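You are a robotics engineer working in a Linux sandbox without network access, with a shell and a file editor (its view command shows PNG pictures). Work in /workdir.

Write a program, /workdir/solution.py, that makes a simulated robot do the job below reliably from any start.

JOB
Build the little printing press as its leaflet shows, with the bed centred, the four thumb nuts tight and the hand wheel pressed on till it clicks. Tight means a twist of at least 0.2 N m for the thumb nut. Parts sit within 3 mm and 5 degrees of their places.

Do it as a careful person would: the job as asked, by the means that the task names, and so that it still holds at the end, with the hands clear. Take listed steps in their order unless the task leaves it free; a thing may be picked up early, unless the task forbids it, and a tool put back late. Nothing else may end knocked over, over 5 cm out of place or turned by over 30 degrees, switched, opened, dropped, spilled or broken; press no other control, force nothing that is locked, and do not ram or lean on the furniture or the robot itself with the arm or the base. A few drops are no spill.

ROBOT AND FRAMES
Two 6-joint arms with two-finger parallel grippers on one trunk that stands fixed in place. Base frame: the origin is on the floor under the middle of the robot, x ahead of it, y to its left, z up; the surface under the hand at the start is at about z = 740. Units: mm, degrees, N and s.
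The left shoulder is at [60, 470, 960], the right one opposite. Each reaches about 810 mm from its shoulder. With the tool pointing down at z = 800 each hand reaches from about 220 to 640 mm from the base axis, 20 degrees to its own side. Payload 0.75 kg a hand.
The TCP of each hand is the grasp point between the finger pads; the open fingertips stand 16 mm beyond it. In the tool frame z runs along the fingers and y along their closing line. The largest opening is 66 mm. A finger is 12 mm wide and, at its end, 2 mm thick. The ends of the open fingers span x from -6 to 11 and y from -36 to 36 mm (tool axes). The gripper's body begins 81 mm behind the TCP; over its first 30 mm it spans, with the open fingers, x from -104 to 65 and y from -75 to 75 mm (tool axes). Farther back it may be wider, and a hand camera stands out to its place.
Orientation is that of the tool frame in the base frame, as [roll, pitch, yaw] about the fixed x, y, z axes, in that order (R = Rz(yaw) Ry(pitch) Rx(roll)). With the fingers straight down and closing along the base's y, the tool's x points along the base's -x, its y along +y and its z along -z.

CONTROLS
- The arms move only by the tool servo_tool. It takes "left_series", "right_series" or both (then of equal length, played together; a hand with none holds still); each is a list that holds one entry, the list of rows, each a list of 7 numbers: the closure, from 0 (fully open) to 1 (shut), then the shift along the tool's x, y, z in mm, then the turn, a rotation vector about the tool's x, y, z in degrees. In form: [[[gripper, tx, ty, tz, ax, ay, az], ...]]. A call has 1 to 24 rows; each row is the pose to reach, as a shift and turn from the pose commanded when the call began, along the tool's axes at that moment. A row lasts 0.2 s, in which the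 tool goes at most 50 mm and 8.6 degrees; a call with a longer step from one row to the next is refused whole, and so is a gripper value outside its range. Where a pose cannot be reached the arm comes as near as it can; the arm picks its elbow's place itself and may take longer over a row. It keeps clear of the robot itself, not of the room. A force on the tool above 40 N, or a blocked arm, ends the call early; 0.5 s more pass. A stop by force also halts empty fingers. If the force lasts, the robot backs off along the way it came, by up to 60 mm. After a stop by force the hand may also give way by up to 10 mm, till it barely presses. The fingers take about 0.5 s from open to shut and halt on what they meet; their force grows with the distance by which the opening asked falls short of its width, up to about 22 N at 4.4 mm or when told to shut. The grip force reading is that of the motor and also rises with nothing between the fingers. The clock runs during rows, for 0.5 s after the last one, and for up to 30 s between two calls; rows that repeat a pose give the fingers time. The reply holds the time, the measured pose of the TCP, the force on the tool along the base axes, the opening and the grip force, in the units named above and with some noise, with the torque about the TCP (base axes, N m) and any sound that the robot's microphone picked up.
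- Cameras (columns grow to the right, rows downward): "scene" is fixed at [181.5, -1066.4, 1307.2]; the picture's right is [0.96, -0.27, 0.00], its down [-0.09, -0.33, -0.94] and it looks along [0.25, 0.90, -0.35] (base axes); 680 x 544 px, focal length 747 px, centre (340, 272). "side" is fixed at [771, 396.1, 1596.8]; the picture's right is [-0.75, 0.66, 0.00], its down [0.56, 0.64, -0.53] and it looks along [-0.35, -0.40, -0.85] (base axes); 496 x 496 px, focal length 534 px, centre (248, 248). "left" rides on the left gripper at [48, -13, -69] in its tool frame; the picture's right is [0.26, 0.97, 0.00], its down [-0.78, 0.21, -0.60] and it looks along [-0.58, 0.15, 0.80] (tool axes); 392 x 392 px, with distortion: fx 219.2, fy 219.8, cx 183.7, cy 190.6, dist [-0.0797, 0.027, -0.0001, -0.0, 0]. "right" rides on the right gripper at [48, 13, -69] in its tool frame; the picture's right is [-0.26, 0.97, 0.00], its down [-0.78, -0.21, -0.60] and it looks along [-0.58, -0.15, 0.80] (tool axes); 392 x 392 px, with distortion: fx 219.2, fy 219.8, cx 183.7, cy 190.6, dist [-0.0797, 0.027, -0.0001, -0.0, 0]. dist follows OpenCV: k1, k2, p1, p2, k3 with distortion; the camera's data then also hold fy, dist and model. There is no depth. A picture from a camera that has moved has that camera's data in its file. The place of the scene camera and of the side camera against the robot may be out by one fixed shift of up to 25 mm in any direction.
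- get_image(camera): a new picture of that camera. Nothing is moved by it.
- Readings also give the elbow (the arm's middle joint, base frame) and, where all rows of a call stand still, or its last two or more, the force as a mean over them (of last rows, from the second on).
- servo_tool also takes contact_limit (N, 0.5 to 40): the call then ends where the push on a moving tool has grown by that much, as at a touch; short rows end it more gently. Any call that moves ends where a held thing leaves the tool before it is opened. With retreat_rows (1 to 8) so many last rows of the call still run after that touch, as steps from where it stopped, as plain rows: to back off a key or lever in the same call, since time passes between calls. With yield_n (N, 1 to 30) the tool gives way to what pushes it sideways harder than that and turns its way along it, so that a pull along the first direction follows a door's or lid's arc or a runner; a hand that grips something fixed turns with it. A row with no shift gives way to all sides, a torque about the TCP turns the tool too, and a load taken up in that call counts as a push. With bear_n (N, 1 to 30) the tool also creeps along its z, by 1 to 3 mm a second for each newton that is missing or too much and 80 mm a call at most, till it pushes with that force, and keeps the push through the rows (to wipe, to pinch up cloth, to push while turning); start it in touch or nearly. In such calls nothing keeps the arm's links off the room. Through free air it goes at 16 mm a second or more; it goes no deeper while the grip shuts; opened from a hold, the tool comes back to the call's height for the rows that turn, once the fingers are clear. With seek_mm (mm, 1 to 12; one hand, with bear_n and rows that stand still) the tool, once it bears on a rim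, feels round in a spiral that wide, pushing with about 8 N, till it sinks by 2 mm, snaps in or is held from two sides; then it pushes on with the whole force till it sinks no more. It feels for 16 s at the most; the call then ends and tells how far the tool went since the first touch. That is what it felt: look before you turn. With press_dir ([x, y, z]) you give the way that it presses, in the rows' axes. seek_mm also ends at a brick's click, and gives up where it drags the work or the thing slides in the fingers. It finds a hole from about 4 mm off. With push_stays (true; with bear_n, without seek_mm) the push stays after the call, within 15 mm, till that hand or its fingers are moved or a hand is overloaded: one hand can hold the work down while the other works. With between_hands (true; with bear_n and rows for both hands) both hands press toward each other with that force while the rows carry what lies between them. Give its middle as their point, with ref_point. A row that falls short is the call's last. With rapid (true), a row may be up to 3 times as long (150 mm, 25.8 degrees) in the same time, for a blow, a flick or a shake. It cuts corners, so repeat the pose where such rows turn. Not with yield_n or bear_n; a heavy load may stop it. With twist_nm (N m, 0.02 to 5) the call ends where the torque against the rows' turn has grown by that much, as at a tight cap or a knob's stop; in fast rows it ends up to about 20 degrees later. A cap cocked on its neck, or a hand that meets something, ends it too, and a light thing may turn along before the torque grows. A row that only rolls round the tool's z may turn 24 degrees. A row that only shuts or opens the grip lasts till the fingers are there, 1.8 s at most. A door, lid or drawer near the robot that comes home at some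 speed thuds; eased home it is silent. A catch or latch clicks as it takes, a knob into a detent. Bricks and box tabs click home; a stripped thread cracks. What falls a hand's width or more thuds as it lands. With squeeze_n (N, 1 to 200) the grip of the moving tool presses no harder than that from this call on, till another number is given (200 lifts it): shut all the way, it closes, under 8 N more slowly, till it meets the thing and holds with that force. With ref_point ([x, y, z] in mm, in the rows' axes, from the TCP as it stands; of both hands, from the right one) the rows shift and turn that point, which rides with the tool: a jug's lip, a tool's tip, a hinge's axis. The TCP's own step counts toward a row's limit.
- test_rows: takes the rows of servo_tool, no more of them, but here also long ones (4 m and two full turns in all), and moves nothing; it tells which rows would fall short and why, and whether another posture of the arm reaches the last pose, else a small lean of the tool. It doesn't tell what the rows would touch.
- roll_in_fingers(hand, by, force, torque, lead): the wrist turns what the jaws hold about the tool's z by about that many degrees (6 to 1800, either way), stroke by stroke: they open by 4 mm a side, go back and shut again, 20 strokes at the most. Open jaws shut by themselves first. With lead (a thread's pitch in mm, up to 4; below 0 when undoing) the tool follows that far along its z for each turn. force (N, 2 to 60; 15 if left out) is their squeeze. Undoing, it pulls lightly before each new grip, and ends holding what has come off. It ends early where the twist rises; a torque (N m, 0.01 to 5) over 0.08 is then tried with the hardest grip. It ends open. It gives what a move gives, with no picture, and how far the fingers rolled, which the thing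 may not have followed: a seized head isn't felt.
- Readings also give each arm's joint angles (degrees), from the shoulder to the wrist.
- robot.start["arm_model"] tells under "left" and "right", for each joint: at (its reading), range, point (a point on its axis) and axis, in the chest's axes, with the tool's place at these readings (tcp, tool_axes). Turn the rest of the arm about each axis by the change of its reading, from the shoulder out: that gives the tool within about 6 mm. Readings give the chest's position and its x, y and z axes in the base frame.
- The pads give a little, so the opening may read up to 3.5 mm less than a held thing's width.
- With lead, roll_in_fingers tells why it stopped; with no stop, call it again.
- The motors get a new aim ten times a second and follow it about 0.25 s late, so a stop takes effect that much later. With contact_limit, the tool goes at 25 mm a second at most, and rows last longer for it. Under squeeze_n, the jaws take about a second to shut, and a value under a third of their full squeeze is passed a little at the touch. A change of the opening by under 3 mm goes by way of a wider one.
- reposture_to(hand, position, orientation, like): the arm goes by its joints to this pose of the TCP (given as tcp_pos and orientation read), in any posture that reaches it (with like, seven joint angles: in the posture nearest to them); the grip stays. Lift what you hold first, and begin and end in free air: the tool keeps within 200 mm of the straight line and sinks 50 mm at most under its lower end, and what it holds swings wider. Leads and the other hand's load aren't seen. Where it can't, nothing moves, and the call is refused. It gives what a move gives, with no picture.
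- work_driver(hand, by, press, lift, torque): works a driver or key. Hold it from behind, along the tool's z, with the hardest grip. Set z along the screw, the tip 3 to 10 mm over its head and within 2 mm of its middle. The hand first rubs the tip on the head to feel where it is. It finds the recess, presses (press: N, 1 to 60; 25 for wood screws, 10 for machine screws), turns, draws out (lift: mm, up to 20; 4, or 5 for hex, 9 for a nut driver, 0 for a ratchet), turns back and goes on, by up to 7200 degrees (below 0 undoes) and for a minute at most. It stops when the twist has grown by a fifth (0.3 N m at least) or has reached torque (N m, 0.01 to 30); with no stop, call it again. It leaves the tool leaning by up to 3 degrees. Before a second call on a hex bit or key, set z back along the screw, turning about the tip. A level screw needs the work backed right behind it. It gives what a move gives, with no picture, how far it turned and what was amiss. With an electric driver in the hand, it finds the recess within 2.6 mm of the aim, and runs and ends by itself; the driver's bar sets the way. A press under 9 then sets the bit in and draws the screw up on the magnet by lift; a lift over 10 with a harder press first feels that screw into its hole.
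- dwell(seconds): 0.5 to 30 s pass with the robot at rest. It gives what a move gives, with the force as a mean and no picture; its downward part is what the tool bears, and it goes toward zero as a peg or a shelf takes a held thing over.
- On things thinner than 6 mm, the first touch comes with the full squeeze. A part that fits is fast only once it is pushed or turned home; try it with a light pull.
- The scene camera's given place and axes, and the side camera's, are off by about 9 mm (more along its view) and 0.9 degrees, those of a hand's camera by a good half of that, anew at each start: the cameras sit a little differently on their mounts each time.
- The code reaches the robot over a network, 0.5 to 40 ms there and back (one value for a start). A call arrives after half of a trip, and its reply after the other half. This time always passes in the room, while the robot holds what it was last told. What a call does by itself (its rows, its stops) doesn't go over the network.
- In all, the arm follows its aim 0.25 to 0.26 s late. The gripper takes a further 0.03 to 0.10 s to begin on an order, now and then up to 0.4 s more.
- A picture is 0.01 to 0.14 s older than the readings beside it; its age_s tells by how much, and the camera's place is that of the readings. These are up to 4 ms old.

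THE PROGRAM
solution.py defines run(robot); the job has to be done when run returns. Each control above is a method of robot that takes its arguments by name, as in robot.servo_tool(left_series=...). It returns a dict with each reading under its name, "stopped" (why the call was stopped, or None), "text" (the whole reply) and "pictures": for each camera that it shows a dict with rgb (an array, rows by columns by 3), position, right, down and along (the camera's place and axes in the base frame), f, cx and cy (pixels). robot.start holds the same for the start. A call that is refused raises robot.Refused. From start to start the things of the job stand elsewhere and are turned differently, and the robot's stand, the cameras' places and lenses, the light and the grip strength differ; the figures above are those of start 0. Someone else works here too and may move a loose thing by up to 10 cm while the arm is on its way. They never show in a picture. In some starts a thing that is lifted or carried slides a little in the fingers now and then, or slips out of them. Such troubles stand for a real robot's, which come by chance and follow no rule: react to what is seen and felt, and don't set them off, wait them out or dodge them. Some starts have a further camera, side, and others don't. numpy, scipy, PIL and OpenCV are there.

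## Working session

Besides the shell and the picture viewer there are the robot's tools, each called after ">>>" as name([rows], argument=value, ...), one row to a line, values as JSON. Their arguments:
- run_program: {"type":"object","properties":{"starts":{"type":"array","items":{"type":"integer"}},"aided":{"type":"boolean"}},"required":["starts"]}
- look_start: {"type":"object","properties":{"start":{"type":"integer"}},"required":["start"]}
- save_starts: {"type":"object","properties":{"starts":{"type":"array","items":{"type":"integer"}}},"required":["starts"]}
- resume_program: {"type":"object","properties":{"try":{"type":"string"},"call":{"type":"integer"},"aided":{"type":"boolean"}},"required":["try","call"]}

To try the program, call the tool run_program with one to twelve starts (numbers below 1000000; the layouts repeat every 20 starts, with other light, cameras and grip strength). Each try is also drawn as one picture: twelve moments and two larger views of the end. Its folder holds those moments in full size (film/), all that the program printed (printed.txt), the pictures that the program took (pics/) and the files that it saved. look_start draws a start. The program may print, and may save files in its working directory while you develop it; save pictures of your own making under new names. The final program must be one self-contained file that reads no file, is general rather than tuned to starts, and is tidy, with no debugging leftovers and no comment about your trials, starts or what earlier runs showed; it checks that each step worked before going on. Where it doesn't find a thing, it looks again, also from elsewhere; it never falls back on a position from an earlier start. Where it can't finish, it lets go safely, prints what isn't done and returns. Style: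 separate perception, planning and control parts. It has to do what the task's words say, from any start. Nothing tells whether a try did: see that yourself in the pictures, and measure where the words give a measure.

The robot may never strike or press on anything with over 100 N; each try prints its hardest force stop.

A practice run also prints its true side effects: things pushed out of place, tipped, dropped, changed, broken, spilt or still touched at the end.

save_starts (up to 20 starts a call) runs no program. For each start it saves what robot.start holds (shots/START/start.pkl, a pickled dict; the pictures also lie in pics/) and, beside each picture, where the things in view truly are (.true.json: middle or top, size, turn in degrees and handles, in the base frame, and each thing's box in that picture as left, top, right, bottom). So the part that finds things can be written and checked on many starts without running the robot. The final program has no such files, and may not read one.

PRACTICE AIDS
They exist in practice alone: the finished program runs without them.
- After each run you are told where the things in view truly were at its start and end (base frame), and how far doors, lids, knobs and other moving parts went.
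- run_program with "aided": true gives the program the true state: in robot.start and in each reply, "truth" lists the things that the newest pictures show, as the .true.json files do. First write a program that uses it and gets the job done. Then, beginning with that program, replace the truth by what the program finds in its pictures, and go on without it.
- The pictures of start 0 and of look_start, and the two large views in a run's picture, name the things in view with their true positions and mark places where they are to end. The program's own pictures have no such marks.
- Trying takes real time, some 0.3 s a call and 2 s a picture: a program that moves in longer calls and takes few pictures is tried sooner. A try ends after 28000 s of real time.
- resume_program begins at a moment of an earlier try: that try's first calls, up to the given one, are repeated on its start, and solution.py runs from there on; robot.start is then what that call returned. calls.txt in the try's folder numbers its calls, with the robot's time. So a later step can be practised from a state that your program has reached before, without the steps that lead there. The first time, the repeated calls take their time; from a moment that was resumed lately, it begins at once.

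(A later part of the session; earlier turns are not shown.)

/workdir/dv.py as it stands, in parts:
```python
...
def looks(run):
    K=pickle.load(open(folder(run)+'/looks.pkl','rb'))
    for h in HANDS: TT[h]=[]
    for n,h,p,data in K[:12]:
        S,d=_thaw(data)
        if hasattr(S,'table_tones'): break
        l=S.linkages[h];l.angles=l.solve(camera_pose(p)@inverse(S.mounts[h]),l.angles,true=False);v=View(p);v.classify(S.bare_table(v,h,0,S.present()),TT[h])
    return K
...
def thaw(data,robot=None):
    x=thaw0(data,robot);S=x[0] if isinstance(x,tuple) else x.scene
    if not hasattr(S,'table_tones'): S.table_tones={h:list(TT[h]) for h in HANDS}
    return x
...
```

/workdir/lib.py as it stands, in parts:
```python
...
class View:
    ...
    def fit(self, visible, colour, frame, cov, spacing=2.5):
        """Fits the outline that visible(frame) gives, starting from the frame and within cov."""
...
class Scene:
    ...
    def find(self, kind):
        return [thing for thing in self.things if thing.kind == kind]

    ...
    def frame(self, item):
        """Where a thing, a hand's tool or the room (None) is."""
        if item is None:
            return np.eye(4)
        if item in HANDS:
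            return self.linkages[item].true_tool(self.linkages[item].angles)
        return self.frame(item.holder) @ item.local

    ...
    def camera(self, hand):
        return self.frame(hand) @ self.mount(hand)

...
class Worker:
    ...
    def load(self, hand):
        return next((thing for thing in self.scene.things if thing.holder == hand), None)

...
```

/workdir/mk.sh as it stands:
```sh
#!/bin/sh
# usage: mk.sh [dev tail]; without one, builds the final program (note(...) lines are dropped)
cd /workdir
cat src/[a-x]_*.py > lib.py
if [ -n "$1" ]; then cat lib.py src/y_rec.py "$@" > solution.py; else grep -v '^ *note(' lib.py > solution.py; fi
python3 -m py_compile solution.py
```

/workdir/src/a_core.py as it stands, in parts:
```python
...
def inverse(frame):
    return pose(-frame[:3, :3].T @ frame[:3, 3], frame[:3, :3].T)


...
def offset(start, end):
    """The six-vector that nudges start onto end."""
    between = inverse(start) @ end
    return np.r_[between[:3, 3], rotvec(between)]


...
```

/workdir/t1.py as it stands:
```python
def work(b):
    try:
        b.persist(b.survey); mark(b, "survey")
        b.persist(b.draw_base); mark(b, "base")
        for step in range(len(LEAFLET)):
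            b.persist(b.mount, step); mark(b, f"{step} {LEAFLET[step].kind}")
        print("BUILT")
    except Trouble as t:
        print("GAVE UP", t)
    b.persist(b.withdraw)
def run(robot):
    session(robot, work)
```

```bash
cd /workdir && ls runs/025_start80 | grep -v state | head -20; cat > z5.py <<'E'
from dv import *
for d in sorted(glob.glob('runs/025_*')+glob.glob('runs/026_*')):
    K=pickle.load(open(d+'/looks.pkl','rb'));out=[]
    for j in range(len(K)-1,0,-1):
        S,_=thaw(K[j][3]);b=S.find('bed')[0]
        if not isinstance(b.holder,Thing): break
        if b.fit and b.fit.info[1,1]>3:
            bs=b.holder
            out.append(offset(inverse(S.camera(K[j-1][1]))@S.frame(b),b.fit.frame)[1]+b.local[1,3])
    if out: print(d,np.array(out[::-1])[[0,len(out)//4,len(out)//2,-2,-1]],len(out))
E
timeout 500 python3 z5.py
```

```text
calls.txt
film
film.png
log.pkl
looks.pkl
notes.txt
pics
printed.txt
solution.py
runs/025_start78 [  0.6  -3.6 -68.3   1.8   1.9] 64
runs/025_start80 [ 0.3  4.7  2.  -0.1  0.2] 46
runs/025_start81 [-1.   1.2 -0.5 -0.3  2.3] 30
runs/025_start83 [  0.   -0.8 -63.2  -5.9   0. ] 38
runs/025_start86 [  1.8   0.8 -21.1  -0.5  -1.9] 38
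runs/025_start87 [ 3.1  2.3  3.1  4.7 -1.7] 52
runs/025_start88 [ 1.3 -2.5 -3.6 -0.5 -2.1] 64
runs/025_start89 [ 0.2 -5.3 -4.3 -3.7  1.6] 56
runs/026_start101 [ 0.2 67.2 26.3  0.6 65.3] 15
runs/026_start91 [  2.3 128.8  57.4 -10.3  -0.1] 35
runs/026_start93 [-0.1  2.4  0.8 -2.6 -1.1] 26
runs/026_start94 [-0.   1.1  0.6  3.9 -3. ] 29
runs/026_start95 [  -0.   133.8   70.5 -151.8   -3.2] 22
runs/026_start96 [  1.4  63.3  -1.3 107.3  -2. ] 78
runs/026_start98 [-0.5  1.2 87.9  2.5 -2.8] 31
```

```bash
cd /workdir && ./mk.sh t1.py
```

```text
(no output)
```

>>> run_program(starts=[102,103,104,105,106,107,108,109,110,111,112,113])

```text
start 102: the program ran to its end; ended at 1521 s after 1078 calls; force stops 0; side effects: none; picture: runs/027_start102/film.png
truly, at the start (base frame, mm): press base middle [560.0, 57.0, 801.0], turned -82.0 degrees; black saddle block middle [445.0, 231.0, 752.0], turned -84.0 degrees; white spacer block middle [410.0, 116.0, 762.0], turned -102.0 degrees; red clamp block middle [477.0, 339.0, 751.0], turned -119.0 degrees; bed rest middle [368.0, 354.0, 763.0], turned 17.0 degrees; black saddle block middle [358.0, 55.0, 752.0], turned -74.0 degrees; white spacer block middle [447.0, -156.0, 762.0], turned -96.0 degrees; red clamp block middle [447.0, -99.0, 751.0], turned -103.0 degrees; bed rest middle [515.0, -274.0, 763.0], turned -21.0 degrees; black roller middle [614.0, -150.0, 762.0], turned 180.0 degrees; silver roller middle [678.0, -171.0, 762.0], turned 180.0 degrees; press bed middle [658.0, 262.0, 746.0], turned -4.0 degrees; thumb nut middle [567.0, 191.0, 747.0], turned 126.0 degrees; thumb nut middle [584.0, 266.0, 747.0], turned 58.0 degrees; thumb nut middle [434.0, 30.0, 747.0], turned 68.0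 degrees; thumb nut middle [553.0, -104.0, 747.0], turned 94.0 degrees
truly, at the end (base frame, mm): press base middle [330.0, 18.0, 801.0], turned -98.0 degrees; black saddle block middle [338.0, 78.0, 767.0], turned -98.0 degrees; white spacer block middle [339.0, 77.0, 801.0], turned -99.0 degrees; red clamp block middle [339.0, 77.0, 835.0], turned -99.0 degrees; bed rest middle [388.0, 9.0, 778.0], turned 82.0 degrees; black saddle block middle [322.0, -42.0, 767.0], turned -98.0 degrees; white spacer block middle [322.0, -42.0, 801.0], turned -98.0 degrees; red clamp block middle [322.0, -41.0, 835.0], turned -98.0 degrees; bed rest middle [273.0, 26.0, 778.0], turned 82.0 degrees; black roller middle [330.0, 19.0, 779.0], turned -8.0 degrees; silver roller middle [328.0, -2.0, 824.0], turned 172.0 degrees; press bed middle [330.0, 17.0, 801.0], turned 82.0 degrees; thumb nut middle [367.0, 73.0, 853.0], turned 96.0 degrees; thumb nut middle [311.0, 81.0, 853.0], turned 5.0 degrees; thumb nut middle [349.0, -46.0, 853.0], turned -98.0 degrees; thumb nut middle [294.0, -38.0, 853.0], turned 111.0 degrees
TROUBLE the nut is no longer where it was 563.2 
BUILT
clock 1521.0 real 2378

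start 103: the program ran to its end; ended at 1416 s after 985 calls; force stops 0; side effects: none; picture: runs/027_start103/film.png
truly, at the start (base frame, mm): press base middle [554.0, 59.0, 801.0], turned -79.0 degrees; black saddle block middle [379.0, 181.0, 752.0], turned -81.0 degrees; white spacer block middle [424.0, 236.0, 762.0], turned -92.0 degrees; red clamp block middle [376.0, 316.0, 751.0], turned -93.0 degrees; bed rest middle [403.0, 384.0, 763.0], turned -39.0 degrees; black saddle block middle [376.0, -54.0, 752.0], turned -73.0 degrees; white spacer block middle [436.0, -154.0, 762.0], turned -74.0 degrees; red clamp block middle [452.0, -210.0, 751.0], turned -93.0 degrees; bed rest middle [538.0, -305.0, 763.0], turned -19.0 degrees; black roller middle [614.0, -150.0, 762.0], turned 180.0 degrees; silver roller middle [678.0, -171.0, 762.0], turned 180.0 degrees; press bed middle [643.0, 281.0, 746.0], turned -15.0 degrees; thumb nut middle [556.0, 197.0, 747.0], turned 61.0 degrees; thumb nut middle [531.0, 247.0, 747.0], turned 99.0 degrees; thumb nut middle [564.0, -66.0, 747.0], turned 87.0 degrees; thumb nut middle [528.0, -158.0, 747.0], turned 88.0 degrees
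truly, at the end (base frame, mm): press base middle [329.0, 13.0, 801.0], turned -99.0 degrees; black saddle block middle [338.0, 72.0, 767.0], turned -99.0 degrees; white spacer block middle [338.0, 73.0, 801.0], turned -99.0 degrees; red clamp block middle [338.0, 73.0, 835.0], turned -99.0 degrees; bed rest middle [386.0, 3.0, 778.0], turned 81.0 degrees; black saddle block middle [319.0, -47.0, 767.0], turned -99.0 degrees; white spacer block middle [319.0, -46.0, 801.0], turned -99.0 degrees; red clamp block middle [320.0, -46.0, 835.0], turned -99.0 degrees; bed rest middle [272.0, 22.0, 778.0], turned 81.0 degrees; black roller middle [329.0, 14.0, 779.0], turned -9.0 degrees; silver roller middle [326.0, -6.0, 824.0], turned 171.0 degrees; press bed middle [328.0, 12.0, 801.0], turned -99.0 degrees; thumb nut middle [366.0, 68.0, 853.0], turned 35.0 degrees; thumb nut middle [311.0, 76.0, 853.0], turned 55.0 degrees; thumb nut middle [292.0, -42.0, 853.0], turned -53.0 degrees; thumb nut middle [347.0, -51.0, 853.0], turned 85.0 degrees
BUILT
clock 1415.9 real 2199

start 104: the program ran to its end; ended at 1458 s after 973 calls; force stops 0; side effects: none; picture: runs/027_start104/film.png
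truly, at the start (base frame, mm): press base middle [541.0, 38.0, 801.0], turned -95.0 degrees; black saddle block middle [462.0, 208.0, 752.0], turned -100.0 degrees; white spacer block middle [357.0, 148.0, 762.0], turned -54.0 degrees; red clamp block middle [406.0, 294.0, 751.0], turned -89.0 degrees; bed rest middle [479.0, 250.0, 763.0], turned 0.0 degrees; black saddle block middle [387.0, -13.0, 752.0], turned -117.0 degrees; white spacer block middle [354.0, -133.0, 762.0], turned -74.0 degrees; red clamp block middle [415.0, -198.0, 751.0], turned -109.0 degrees; bed rest middle [503.0, -304.0, 763.0], turned -26.0 degrees; black roller middle [614.0, -150.0, 762.0], turned 180.0 degrees; silver roller middle [678.0, -171.0, 762.0], turned 180.0 degrees; press bed middle [645.0, 226.0, 746.0], turned 12.0 degrees; thumb nut middle [561.0, 178.0, 747.0], turned 89.0 degrees; thumb nut middle [557.0, 291.0, 747.0], turned 110.0 degrees; thumb nut middle [484.0, -127.0, 747.0], turned 85.0 degrees; thumb nut middle [556.0, -95.0, 747.0], turned 60.0 degrees
truly, at the end (base frame, mm): press base middle [322.0, 10.0, 801.0], turned -101.0 degrees; black saddle block middle [333.0, 69.0, 767.0], turned -101.0 degrees; white spacer block middle [333.0, 69.0, 801.0], turned -100.0 degrees; red clamp block middle [333.0, 70.0, 835.0], turned -101.0 degrees; bed rest middle [379.0, -1.0, 778.0], turned 79.0 degrees; black saddle block middle [311.0, -49.0, 767.0], turned -101.0 degrees; white spacer block middle [311.0, -49.0, 801.0], turned -101.0 degrees; red clamp block middle [311.0, -48.0, 835.0], turned -101.0 degrees; bed rest middle [265.0, 21.0, 778.0], turned 79.0 degrees; black roller middle [322.0, 11.0, 779.0], turned -10.0 degrees; silver roller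 middle [318.0, -9.0, 824.0], turned 170.0 degrees; press bed middle [322.0, 10.0, 801.0], turned 79.0 degrees; thumb nut middle [305.0, 74.0, 853.0], turned 44.0 degrees; thumb nut middle [360.0, 64.0, 853.0], turned 64.0 degrees; thumb nut middle [338.0, -54.0, 853.0], turned 75.0 degrees; thumb nut middle [283.0, -44.0, 853.0], turned -80.0 degrees
TROUBLE the saddle is no longer where it was 212.1 
TROUBLE the saddle is no longer where it was 237.0 
TROUBLE a part slipped out of the fingers 1267.0 
DROPPED nut [ 350.5 -215.5  785.4]
BUILT
clock 1458.5 real 2244

start 105: the program ran to its end; ended at 138 s after 62 calls; force stops 0; side effects: none; picture: runs/027_start105/film.png
truly, at the start (base frame, mm): press base middle [552.0, 51.0, 801.0], turned -75.0 degrees; black saddle block middle [375.0, 70.0, 752.0], turned -88.0 degrees; white spacer block middle [440.0, 254.0, 762.0], turned -82.0 degrees; red clamp block middle [459.0, 309.0, 751.0], turned -84.0 degrees; bed rest middle [426.0, 368.0, 763.0], turned 16.0 degrees; black saddle block middle [397.0, -78.0, 752.0], turned -89.0 degrees; white spacer block middle [391.0, -142.0, 762.0], turned -100.0 degrees; red clamp block middle [434.0, -240.0, 751.0], turned -89.0 degrees; bed rest middle [582.0, -308.0, 763.0], turned -27.0 degrees; black roller middle [614.0, -150.0, 762.0], turned 180.0 degrees; silver roller middle [678.0, -171.0, 762.0], turned 180.0 degrees; press bed middle [614.0, 315.0, 746.0], turned -3.0 degrees; thumb nut middle [536.0, 180.0, 747.0], turned 91.0 degrees; thumb nut middle [543.0, 253.0, 747.0], turned 103.0 degrees; thumb nut middle [545.0, -79.0, 747.0], turned 77.0 degrees; thumb nut middle [485.0, -153.0, 747.0], turned 102.0 degrees
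truly, at the end (base frame, mm): press base middle [552.0, 51.0, 801.0], turned -75.0 degrees; black saddle block middle [333.0, 127.0, 752.0], turned -129.0 degrees; white spacer block middle [440.0, 254.0, 762.0], turned -82.0 degrees; red clamp block middle [459.0, 309.0, 751.0], turned -84.0 degrees; bed rest middle [426.0, 368.0, 763.0], turned 16.0 degrees; black saddle block middle [397.0, -78.0, 752.0], turned -89.0 degrees; white spacer block middle [391.0, -142.0, 762.0], turned -100.0 degrees; red clamp block middle [434.0, -240.0, 751.0], turned -89.0 degrees; bed rest middle [582.0, -308.0, 763.0], turned -27.0 degrees; black roller middle [614.0, -150.0, 762.0], turned 180.0 degrees; silver roller middle [678.0, -171.0, 762.0], turned 180.0 degrees; press bed middle [614.0, 315.0, 746.0], turned -3.0 degrees; thumb nut middle [536.0, 180.0, 747.0], turned 91.0 degrees; thumb nut middle [543.0, 253.0, 747.0], turned 103.0 degrees; thumb nut middle [545.0, -79.0, 747.0], turned 77.0 degrees; thumb nut middle [485.0, -153.0, 747.0], turned 102.0 degrees
TROUBLE a part slipped out of the fingers 66.3 
DROPPED saddle [307.6 192.5 792.9]
TROUBLE the way for the base does not get clear 83.9 
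TROUBLE the way for the base does not get clear 92.3 
TROUBLE the way for the base does not get clear 97.9 
TROUBLE the way for the base does not get clear 104.0 
TROUBLE the way for the base does not get clear 110.3 
TROUBLE the way for the base does not get clear 115.9 
TROUBLE the way for the base does not get clear 121.8 
TROUBLE the way for the base does not get clear 126.9 
TROUBLE the way for the base does not get clear 131.2 
GAVE UP the way for the base does not get clear
clock 137.5 real 337

start 106: the program ran to its end; ended at 1305 s after 894 calls; force stops 0; side effects: none; picture: runs/027_start106/film.png
truly, at the start (base frame, mm): press base middle [561.0, 49.0, 801.0], turned -96.0 degrees; black saddle block middle [417.0, 79.0, 752.0], turned -76.0 degrees; white spacer block middle [318.0, 146.0, 762.0], turned -92.0 degrees; red clamp block middle [353.0, 256.0, 751.0], turned -117.0 degrees; bed rest middle [338.0, 321.0, 763.0], turned 4.0 degrees; black saddle block middle [424.0, -81.0, 752.0], turned -100.0 degrees; white spacer block middle [317.0, -29.0, 762.0], turned -50.0 degrees; red clamp block middle [372.0, -180.0, 751.0], turned -118.0 degrees; bed rest middle [499.0, -291.0, 763.0], turned 3.0 degrees; black roller middle [614.0, -150.0, 762.0], turned 180.0 degrees; silver roller middle [678.0, -171.0, 762.0], turned 180.0 degrees; press bed middle [637.0, 289.0, 746.0], turned -18.0 degrees; thumb nut middle [537.0, 194.0, 747.0], turned 85.0 degrees; thumb nut middle [465.0, 240.0, 747.0], turned 72.0 degrees; thumb nut middle [538.0, -96.0, 747.0], turned 109.0 degrees; thumb nut middle [452.0, -159.0, 747.0], turned 96.0 degrees
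truly, at the end (base frame, mm): press base middle [322.0, 12.0, 801.0], turned -100.0 degrees; black saddle block middle [332.0, 71.0, 767.0], turned -100.0 degrees; white spacer block middle [333.0, 71.0, 801.0], turned -100.0 degrees; red clamp block middle [333.0, 71.0, 835.0], turned -100.0 degrees; bed rest middle [380.0, 2.0, 778.0], turned 80.0 degrees; black saddle block middle [313.0, -47.0, 767.0], turned -100.0 degrees; white spacer block middle [313.0, -47.0, 801.0], turned -100.0 degrees; red clamp block middle [313.0, -47.0, 835.0], turned -100.0 degrees; bed rest middle [266.0, 22.0, 778.0], turned 80.0 degrees; black roller middle [322.0, 13.0, 779.0], turned -10.0 degrees; silver roller middle [319.0, -8.0, 824.0], turned 170.0 degrees; press bed middle [321.0, 13.0, 801.0], turned 80.0 degrees; thumb nut middle [305.0, 76.0, 853.0], turned 41.0 degrees; thumb nut middle [360.0, 66.0, 853.0], turned 38.0 degrees; thumb nut middle [284.0, -43.0, 853.0], turned 117.0 degrees; thumb nut middle [340.0, -52.0, 853.0], turned 76.0 degrees
TROUBLE a part slipped out of the fingers 915.3 
DROPPED nut [ 454.8 -158.4  781.7]
BUILT
clock 1304.6 real 2081

start 107: the program ran to its end; ended at 1173 s after 527 calls; force stops 1, the hardest at 42 N; side effects: none; picture: runs/027_start107/film.png
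truly, at the start (base frame, mm): press base middle [544.0, 55.0, 801.0], turned -92.0 degrees; black saddle block middle [366.0, 67.0, 752.0], turned -100.0 degrees; white spacer block middle [409.0, 255.0, 762.0], turned -91.0 degrees; red clamp block middle [335.0, 162.0, 751.0], turned -121.0 degrees; bed rest middle [347.0, 370.0, 763.0], turned 17.0 degrees; black saddle block middle [491.0, -72.0, 752.0], turned -66.0 degrees; white spacer block middle [347.0, -15.0, 762.0], turned -62.0 degrees; red clamp block middle [391.0, -83.0, 751.0], turned -75.0 degrees; bed rest middle [390.0, -254.0, 763.0], turned -29.0 degrees; black roller middle [614.0, -150.0, 762.0], turned 180.0 degrees; silver roller middle [678.0, -171.0, 762.0], turned 180.0 degrees; press bed middle [648.0, 274.0, 746.0], turned 19.0 degrees; thumb nut middle [540.0, 168.0, 747.0], turned 90.0 degrees; thumb nut middle [552.0, 268.0, 747.0], turned 108.0 degrees; thumb nut middle [563.0, -63.0, 747.0], turned 91.0 degrees; thumb nut middle [516.0, -148.0, 747.0], turned 107.0 degrees
truly, at the end (base frame, mm): press base middle [322.0, 9.0, 801.0], turned -100.0 degrees; black saddle block middle [331.0, 68.0, 767.0], turned -99.0 degrees; white spacer block middle [331.0, 68.0, 801.0], turned -99.0 degrees; red clamp block middle [271.0, 202.0, 751.0], turned -100.0 degrees; bed rest middle [379.0, -1.0, 778.0], turned 81.0 degrees; black saddle block middle [311.0, -51.0, 767.0], turned 80.0 degrees; white spacer block middle [216.0, -388.0, 762.0], turned -109.0 degrees; red clamp block middle [353.0, -319.0, 751.0], turned -60.0 degrees; bed rest middle [265.0, 19.0, 778.0], turned 81.0 degrees; black roller middle [321.0, 8.0, 779.0], turned -9.0 degrees; silver roller middle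 [678.0, -171.0, 762.0], turned 180.0 degrees; press bed middle [648.0, 274.0, 746.0], turned 19.0 degrees; thumb nut middle [540.0, 168.0, 747.0], turned 90.0 degrees; thumb nut middle [304.0, 289.0, 747.0], turned 67.0 degrees; thumb nut middle [442.0, -172.0, 747.0], turned 61.0 degrees; thumb nut middle [516.0, -148.0, 747.0], turned 107.0 degrees
TROUBLE the fingers do not get down about the saddle 92.0 
TROUBLE the rest is not where it was 473.7 
TROUBLE OpenCV(4.12.0) /io/opencv/modules/imgproc/src/imgwarp.cpp:1703: error: (-215:Asser
TROUBLE the fingers cannot get at the spacer 709.9 
TROUBLE the fingers cannot get at the spacer 786.8 
TROUBLE OpenCV(4.12.0) /io/opencv/modules/imgproc/src/imgwarp.cpp:1703: error: (-215:Asser
TROUBLE the spacer is not where it was 874.5 
TROUBLE the spacer is not where it was 919.2 
TROUBLE the spacer is not where it was 961.8 
TROUBLE the spacer is not where it was 1002.2 
TROUBLE the spacer is not where it was 1119.3 
TROUBLE the spacer is not where it was 1166.5 
GAVE UP the spacer is not where it was
clock 1173.0 real 1761

start 108: the program ran to its end; ended at 364 s after 70 calls; force stops 0; side effects: none; picture: runs/027_start108/film.png
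truly, at the start (base frame, mm): press base middle [481.0, 50.0, 801.0], turned -77.0 degrees; black saddle block middle [402.0, 188.0, 752.0], turned -77.0 degrees; white spacer block middle [324.0, 112.0, 762.0], turned -104.0 degrees; red clamp block middle [431.0, 297.0, 751.0], turned -90.0 degrees; bed rest middle [428.0, 356.0, 763.0], turned 28.0 degrees; black saddle block middle [444.0, -82.0, 752.0], turned -75.0 degrees; white spacer block middle [421.0, -152.0, 762.0], turned -94.0 degrees; red clamp block middle [436.0, -227.0, 751.0], turned -78.0 degrees; bed rest middle [455.0, -308.0, 763.0], turned 5.0 degrees; black roller middle [614.0, -150.0, 762.0], turned -180.0 degrees; silver roller middle [678.0, -170.0, 762.0], turned 180.0 degrees; press bed middle [669.0, 212.0, 746.0], turned -5.0 degrees; thumb nut middle [586.0, 191.0, 747.0], turned 72.0 degrees; thumb nut middle [495.0, 246.0, 747.0], turned 99.0 degrees; thumb nut middle [538.0, -97.0, 747.0], turned 93.0 degrees; thumb nut middle [497.0, -142.0, 747.0], turned 87.0 degrees
truly, at the end (base frame, mm): press base middle [481.0, 50.0, 801.0], turned -77.0 degrees; black saddle block middle [402.0, 188.0, 752.0], turned -77.0 degrees; white spacer block middle [263.0, 233.0, 762.0], turned -139.0 degrees; red clamp block middle [431.0, 297.0, 751.0], turned -90.0 degrees; bed rest middle [428.0, 356.0, 763.0], turned 28.0 degrees; black saddle block middle [363.0, -69.0, 752.0], turned -73.0 degrees; white spacer block middle [421.0, -152.0, 762.0], turned -94.0 degrees; red clamp block middle [436.0, -227.0, 751.0], turned -78.0 degrees; bed rest middle [455.0, -308.0, 763.0], turned 5.0 degrees; black roller middle [614.0, -150.0, 762.0], turned -180.0 degrees; silver roller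 middle [678.0, -170.0, 762.0], turned 180.0 degrees; press bed middle [669.0, 212.0, 746.0], turned -5.0 degrees; thumb nut middle [586.0, 191.0, 747.0], turned 72.0 degrees; thumb nut middle [495.0, 246.0, 747.0], turned 99.0 degrees; thumb nut middle [538.0, -97.0, 747.0], turned 93.0 degrees; thumb nut middle [497.0, -142.0, 747.0], turned 87.0 degrees
TROUBLE the saddle is not where it was 80.9 
TROUBLE the way for the base does not get clear 90.1 
TROUBLE the way for the base does not get clear 122.8 
TROUBLE the way for the base does not get clear 153.5 
TROUBLE the way for the base does not get clear 181.3 
TROUBLE the way for the base does not get clear 209.4 
TROUBLE the way for the base does not get clear 238.4 
TROUBLE the way for the base does not get clear 268.8 
TROUBLE the way for the base does not get clear 300.3 
TROUBLE the way for the base does not get clear 329.8 
GAVE UP the way for the base does not get clear
clock 364.1 real 796

start 109: the program ran to its end; ended at 1400 s after 1022 calls; force stops 0; side effects: none; picture: runs/027_start109/film.png
truly, at the start (base frame, mm): press base middle [572.0, 52.0, 801.0], turned -91.0 degrees; black saddle block middle [412.0, 48.0, 752.0], turned -61.0 degrees; white spacer block middle [470.0, 239.0, 762.0], turned -63.0 degrees; red clamp block middle [363.0, 207.0, 751.0], turned -102.0 degrees; bed rest middle [508.0, 382.0, 763.0], turned 20.0 degrees; black saddle block middle [449.0, -91.0, 752.0], turned -105.0 degrees; white spacer block middle [387.0, -25.0, 762.0], turned -98.0 degrees; red clamp block middle [331.0, -108.0, 751.0], turned -118.0 degrees; bed rest middle [359.0, -245.0, 763.0], turned -11.0 degrees; black roller middle [614.0, -150.0, 762.0],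 turned 180.0 degrees; silver roller middle [678.0, -171.0, 762.0], turned 180.0 degrees; press bed middle [645.0, 269.0, 746.0], turned -27.0 degrees; thumb nut middle [451.0, 134.0, 747.0], turned 85.0 degrees; thumb nut middle [546.0, 293.0, 747.0], turned 97.0 degrees; thumb nut middle [540.0, -105.0, 747.0], turned 92.0 degrees; thumb nut middle [546.0, -161.0, 747.0], turned 86.0 degrees
truly, at the end (base frame, mm): press base middle [322.0, 9.0, 801.0], turned -97.0 degrees; black saddle block middle [329.0, 69.0, 767.0], turned -97.0 degrees; white spacer block middle [329.0, 69.0, 801.0], turned -96.0 degrees; red clamp block middle [329.0, 69.0, 835.0], turned -96.0 degrees; bed rest middle [379.0, 3.0, 778.0], turned 83.0 degrees; black saddle block middle [314.0, -50.0, 767.0], turned -96.0 degrees; white spacer block middle [315.0, -50.0, 801.0], turned -97.0 degrees; red clamp block middle [316.0, -50.0, 835.0], turned -97.0 degrees; bed rest middle [264.0, 16.0, 778.0], turned 84.0 degrees; black roller middle [321.0, 9.0, 779.0], turned -6.0 degrees; silver roller middle [320.0, -10.0, 824.0], turned 173.0 degrees; press bed middle [322.0, 9.0, 801.0], turned -96.0 degrees; thumb nut middle [357.0, 65.0, 853.0], turned 67.0 degrees; thumb nut middle [301.0, 72.0, 853.0], turned 41.0 degrees; thumb nut middle [287.0, -47.0, 853.0], turned 80.0 degrees; thumb nut middle [343.0, -54.0, 853.0], turned 83.0 degrees
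BUILT
clock 1399.5 real 2213

start 110: the program ran to its end; ended at 1207 s after 806 calls; force stops 0; side effects: none; picture: runs/027_start110/film.png
truly, at the start (base frame, mm): press base middle [574.0, 39.0, 801.0], turned -79.0 degrees; black saddle block middle [434.0, 170.0, 752.0], turned -93.0 degrees; white spacer block middle [413.0, 252.0, 762.0], turned -96.0 degrees; red clamp block middle [407.0, 297.0, 751.0], turned -96.0 degrees; bed rest middle [378.0, 354.0, 763.0], turned -10.0 degrees; black saddle block middle [468.0, -103.0, 752.0], turned -86.0 degrees; white spacer block middle [358.0, -75.0, 762.0], turned -110.0 degrees; red clamp block middle [401.0, -227.0, 751.0], turned -65.0 degrees; bed rest middle [508.0, -293.0, 763.0], turned -3.0 degrees; black roller middle [614.0, -150.0, 762.0], turned 180.0 degrees; silver roller middle [678.0, -171.0, 762.0], turned 180.0 degrees; press bed middle [630.0, 293.0, 746.0], turned 7.0 degrees; thumb nut middle [417.0, 67.0, 747.0], turned 91.0 degrees; thumb nut middle [553.0, 204.0, 747.0], turned 118.0 degrees; thumb nut middle [563.0, -92.0, 747.0], turned 107.0 degrees; thumb nut middle [437.0, -150.0, 747.0], turned 79.0 degrees
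truly, at the end (base frame, mm): press base middle [316.0, 13.0, 801.0], turned -95.0 degrees; black saddle block middle [321.0, 73.0, 767.0], turned -95.0 degrees; white spacer block middle [321.0, 73.0, 801.0], turned -95.0 degrees; red clamp block middle [321.0, 73.0, 835.0], turned -95.0 degrees; bed rest middle [374.0, 8.0, 778.0], turned 86.0 degrees; black saddle block middle [311.0, -46.0, 767.0], turned -95.0 degrees; white spacer block middle [311.0, -47.0, 801.0], turned -94.0 degrees; red clamp block middle [312.0, -46.0, 835.0], turned -95.0 degrees; bed rest middle [258.0, 17.0, 778.0], turned 85.0 degrees; black roller middle [316.0, 14.0, 779.0], turned 175.0 degrees; silver roller middle [314.0, -7.0, 824.0], turned 175.0 degrees; press bed middle [315.0, 12.0, 801.0], turned 86.0 degrees; thumb nut middle [348.0, 71.0, 853.0], turned 67.0 degrees; thumb nut middle [292.0, 75.0, 853.0], turned 65.0 degrees; thumb nut middle [283.0, -45.0, 853.0], turned -43.0 degrees; thumb nut middle [339.0, -49.0, 853.0], turned 78.0 degrees
BUILT
clock 1206.5 real 1901

start 111: the program ran to its end; ended at 1318 s after 934 calls; force stops 0; side effects: none; picture: runs/027_start111/film.png
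truly, at the start (base frame, mm): press base middle [571.0, 45.0, 801.0], turned -77.0 degrees; black saddle block middle [430.0, 204.0, 752.0], turned -83.0 degrees; white spacer block middle [357.0, 142.0, 762.0], turned -104.0 degrees; red clamp block middle [409.0, 288.0, 751.0], turned -116.0 degrees; bed rest middle [469.0, 408.0, 763.0], turned -29.0 degrees; black saddle block middle [365.0, 10.0, 752.0], turned -71.0 degrees; white spacer block middle [383.0, -143.0, 762.0], turned -121.0 degrees; red clamp block middle [511.0, -177.0, 751.0], turned -82.0 degrees; bed rest middle [472.0, -293.0, 763.0], turned -16.0 degrees; black roller middle [614.0, -150.0, 762.0], turned 180.0 degrees; silver roller middle [678.0, -171.0, 762.0], turned 180.0 degrees; press bed middle [650.0, 256.0, 746.0], turned -5.0 degrees; thumb nut middle [502.0, 226.0, 747.0], turned 96.0 degrees; thumb nut middle [554.0, 260.0, 747.0], turned 113.0 degrees; thumb nut middle [558.0, -87.0, 747.0], turned 70.0 degrees; thumb nut middle [503.0, -129.0, 747.0], turned 96.0 degrees
truly, at the end (base frame, mm): press base middle [339.0, 20.0, 801.0], turned -102.0 degrees; black saddle block middle [351.0, 79.0, 767.0], turned -102.0 degrees; white spacer block middle [351.0, 79.0, 801.0], turned -102.0 degrees; red clamp block middle [351.0, 79.0, 835.0], turned -102.0 degrees; bed rest middle [396.0, 8.0, 778.0], turned 78.0 degrees; black saddle block middle [327.0, -38.0, 767.0], turned -101.0 degrees; white spacer block middle [327.0, -38.0, 801.0], turned -102.0 degrees; red clamp block middle [327.0, -38.0, 835.0], turned -102.0 degrees; bed rest middle [282.0, 32.0, 778.0], turned 78.0 degrees; black roller middle [339.0, 20.0, 779.0], turned -11.0 degrees; silver roller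 middle [335.0, 1.0, 824.0], turned 169.0 degrees; press bed middle [337.0, 21.0, 801.0], turned 79.0 degrees; thumb nut middle [378.0, 73.0, 853.0], turned 51.0 degrees; thumb nut middle [323.0, 85.0, 853.0], turned 61.0 degrees; thumb nut middle [299.0, -33.0, 853.0], turned 92.0 degrees; thumb nut middle [354.0, -44.0, 853.0], turned 101.0 degrees
TROUBLE the nut lies the other way round 675.5 
BUILT
clock 1318.1 real 2091

start 112: the program ran to its end; ended at 1293 s after 863 calls; force stops 0; side effects: none; picture: runs/027_start112/film.png
truly, at the start (base frame, mm): press base middle [571.0, 43.0, 801.0], turned -82.0 degrees; black saddle block middle [453.0, 175.0, 752.0], turned -88.0 degrees; white spacer block middle [475.0, 238.0, 762.0], turned -80.0 degrees; red clamp block middle [370.0, 222.0, 751.0], turned -76.0 degrees; bed rest middle [564.0, 401.0, 763.0], turned 3.0 degrees; black saddle block middle [497.0, -142.0, 752.0], turned -91.0 degrees; white spacer block middle [331.0, -89.0, 762.0], turned -114.0 degrees; red clamp block middle [460.0, -191.0, 751.0], turned -102.0 degrees; bed rest middle [376.0, -262.0, 763.0], turned -31.0 degrees; black roller middle [614.0, -150.0, 762.0], turned 180.0 degrees; silver roller middle [678.0, -171.0, 762.0], turned 180.0 degrees; press bed middle [645.0, 282.0, 746.0], turned -12.0 degrees; thumb nut middle [424.0, 130.0, 747.0], turned 92.0 degrees; thumb nut middle [548.0, 193.0, 747.0], turned 91.0 degrees; thumb nut middle [530.0, -83.0, 747.0], turned 99.0 degrees; thumb nut middle [430.0, -20.0, 747.0], turned 122.0 degrees
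truly, at the end (base frame, mm): press base middle [326.0, 13.0, 801.0], turned -100.0 degrees; black saddle block middle [337.0, 72.0, 767.0], turned -100.0 degrees; white spacer block middle [337.0, 72.0, 801.0], turned -101.0 degrees; red clamp block middle [338.0, 72.0, 835.0], turned -101.0 degrees; bed rest middle [383.0, 3.0, 778.0], turned 80.0 degrees; black saddle block middle [315.0, -45.0, 767.0], turned -101.0 degrees; white spacer block middle [316.0, -46.0, 801.0], turned -101.0 degrees; red clamp block middle [316.0, -46.0, 835.0], turned -100.0 degrees; bed rest middle [269.0, 24.0, 778.0], turned 80.0 degrees; black roller middle [326.0, 13.0, 779.0], turned -10.0 degrees; silver roller middle [323.0, -6.0, 824.0], turned 169.0 degrees; press bed middle [327.0, 13.0, 801.0], turned 80.0 degrees; thumb nut middle [310.0, 77.0, 853.0], turned 92.0 degrees; thumb nut middle [365.0, 67.0, 853.0], turned 36.0 degrees; thumb nut middle [288.0, -41.0, 853.0], turned 129.0 degrees; thumb nut middle [343.0, -51.0, 853.0], turned 100.0 degrees
BUILT
clock 1293.4 real 2043

start 113: the program ran to its end; ended at 1256 s after 876 calls; force stops 0; side effects: none; picture: runs/027_start113/film.png
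truly, at the start (base frame, mm): press base middle [560.0, 50.0, 801.0], turned -90.0 degrees; black saddle block middle [481.0, 237.0, 752.0], turned -60.0 degrees; white spacer block middle [377.0, 124.0, 762.0], turned -67.0 degrees; red clamp block middle [442.0, 297.0, 751.0], turned -81.0 degrees; bed rest middle [399.0, 371.0, 763.0], turned 34.0 degrees; black saddle block middle [434.0, -82.0, 752.0], turned -81.0 degrees; white spacer block middle [324.0, -49.0, 762.0], turned -96.0 degrees; red clamp block middle [433.0, -239.0, 751.0], turned -111.0 degrees; bed rest middle [551.0, -311.0, 763.0], turned -21.0 degrees; black roller middle [614.0, -150.0, 762.0], turned 180.0 degrees; silver roller middle [678.0, -171.0, 762.0], turned 180.0 degrees; press bed middle [622.0, 269.0, 746.0], turned 9.0 degrees; thumb nut middle [530.0, 173.0, 747.0], turned 81.0 degrees; thumb nut middle [550.0, 262.0, 747.0], turned 92.0 degrees; thumb nut middle [563.0, -85.0, 747.0], turned 73.0 degrees; thumb nut middle [480.0, -142.0, 747.0], turned 70.0 degrees
truly, at the end (base frame, mm): press base middle [328.0, 12.0, 801.0], turned -101.0 degrees; black saddle block middle [339.0, 71.0, 767.0], turned -101.0 degrees; white spacer block middle [339.0, 71.0, 801.0], turned -101.0 degrees; red clamp block middle [340.0, 70.0, 835.0], turned -102.0 degrees; bed rest middle [385.0, 0.0, 778.0], turned 79.0 degrees; black saddle block middle [316.0, -48.0, 767.0], turned -101.0 degrees; white spacer block middle [317.0, -48.0, 801.0], turned -101.0 degrees; red clamp block middle [317.0, -48.0, 835.0], turned -101.0 degrees; bed rest middle [271.0, 23.0, 778.0], turned 79.0 degrees; black roller middle [327.0, 11.0, 779.0], turned -11.0 degrees; silver roller middle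 [324.0, -8.0, 824.0], turned 169.0 degrees; press bed middle [326.0, 11.0, 801.0], turned 79.0 degrees; thumb nut middle [312.0, 76.0, 853.0], turned 36.0 degrees; thumb nut middle [367.0, 65.0, 853.0], turned 37.0 degrees; thumb nut middle [289.0, -42.0, 853.0], turned -123.0 degrees; thumb nut middle [344.0, -53.0, 853.0], turned 61.0 degrees
BUILT
clock 1256.2 real 2007
```

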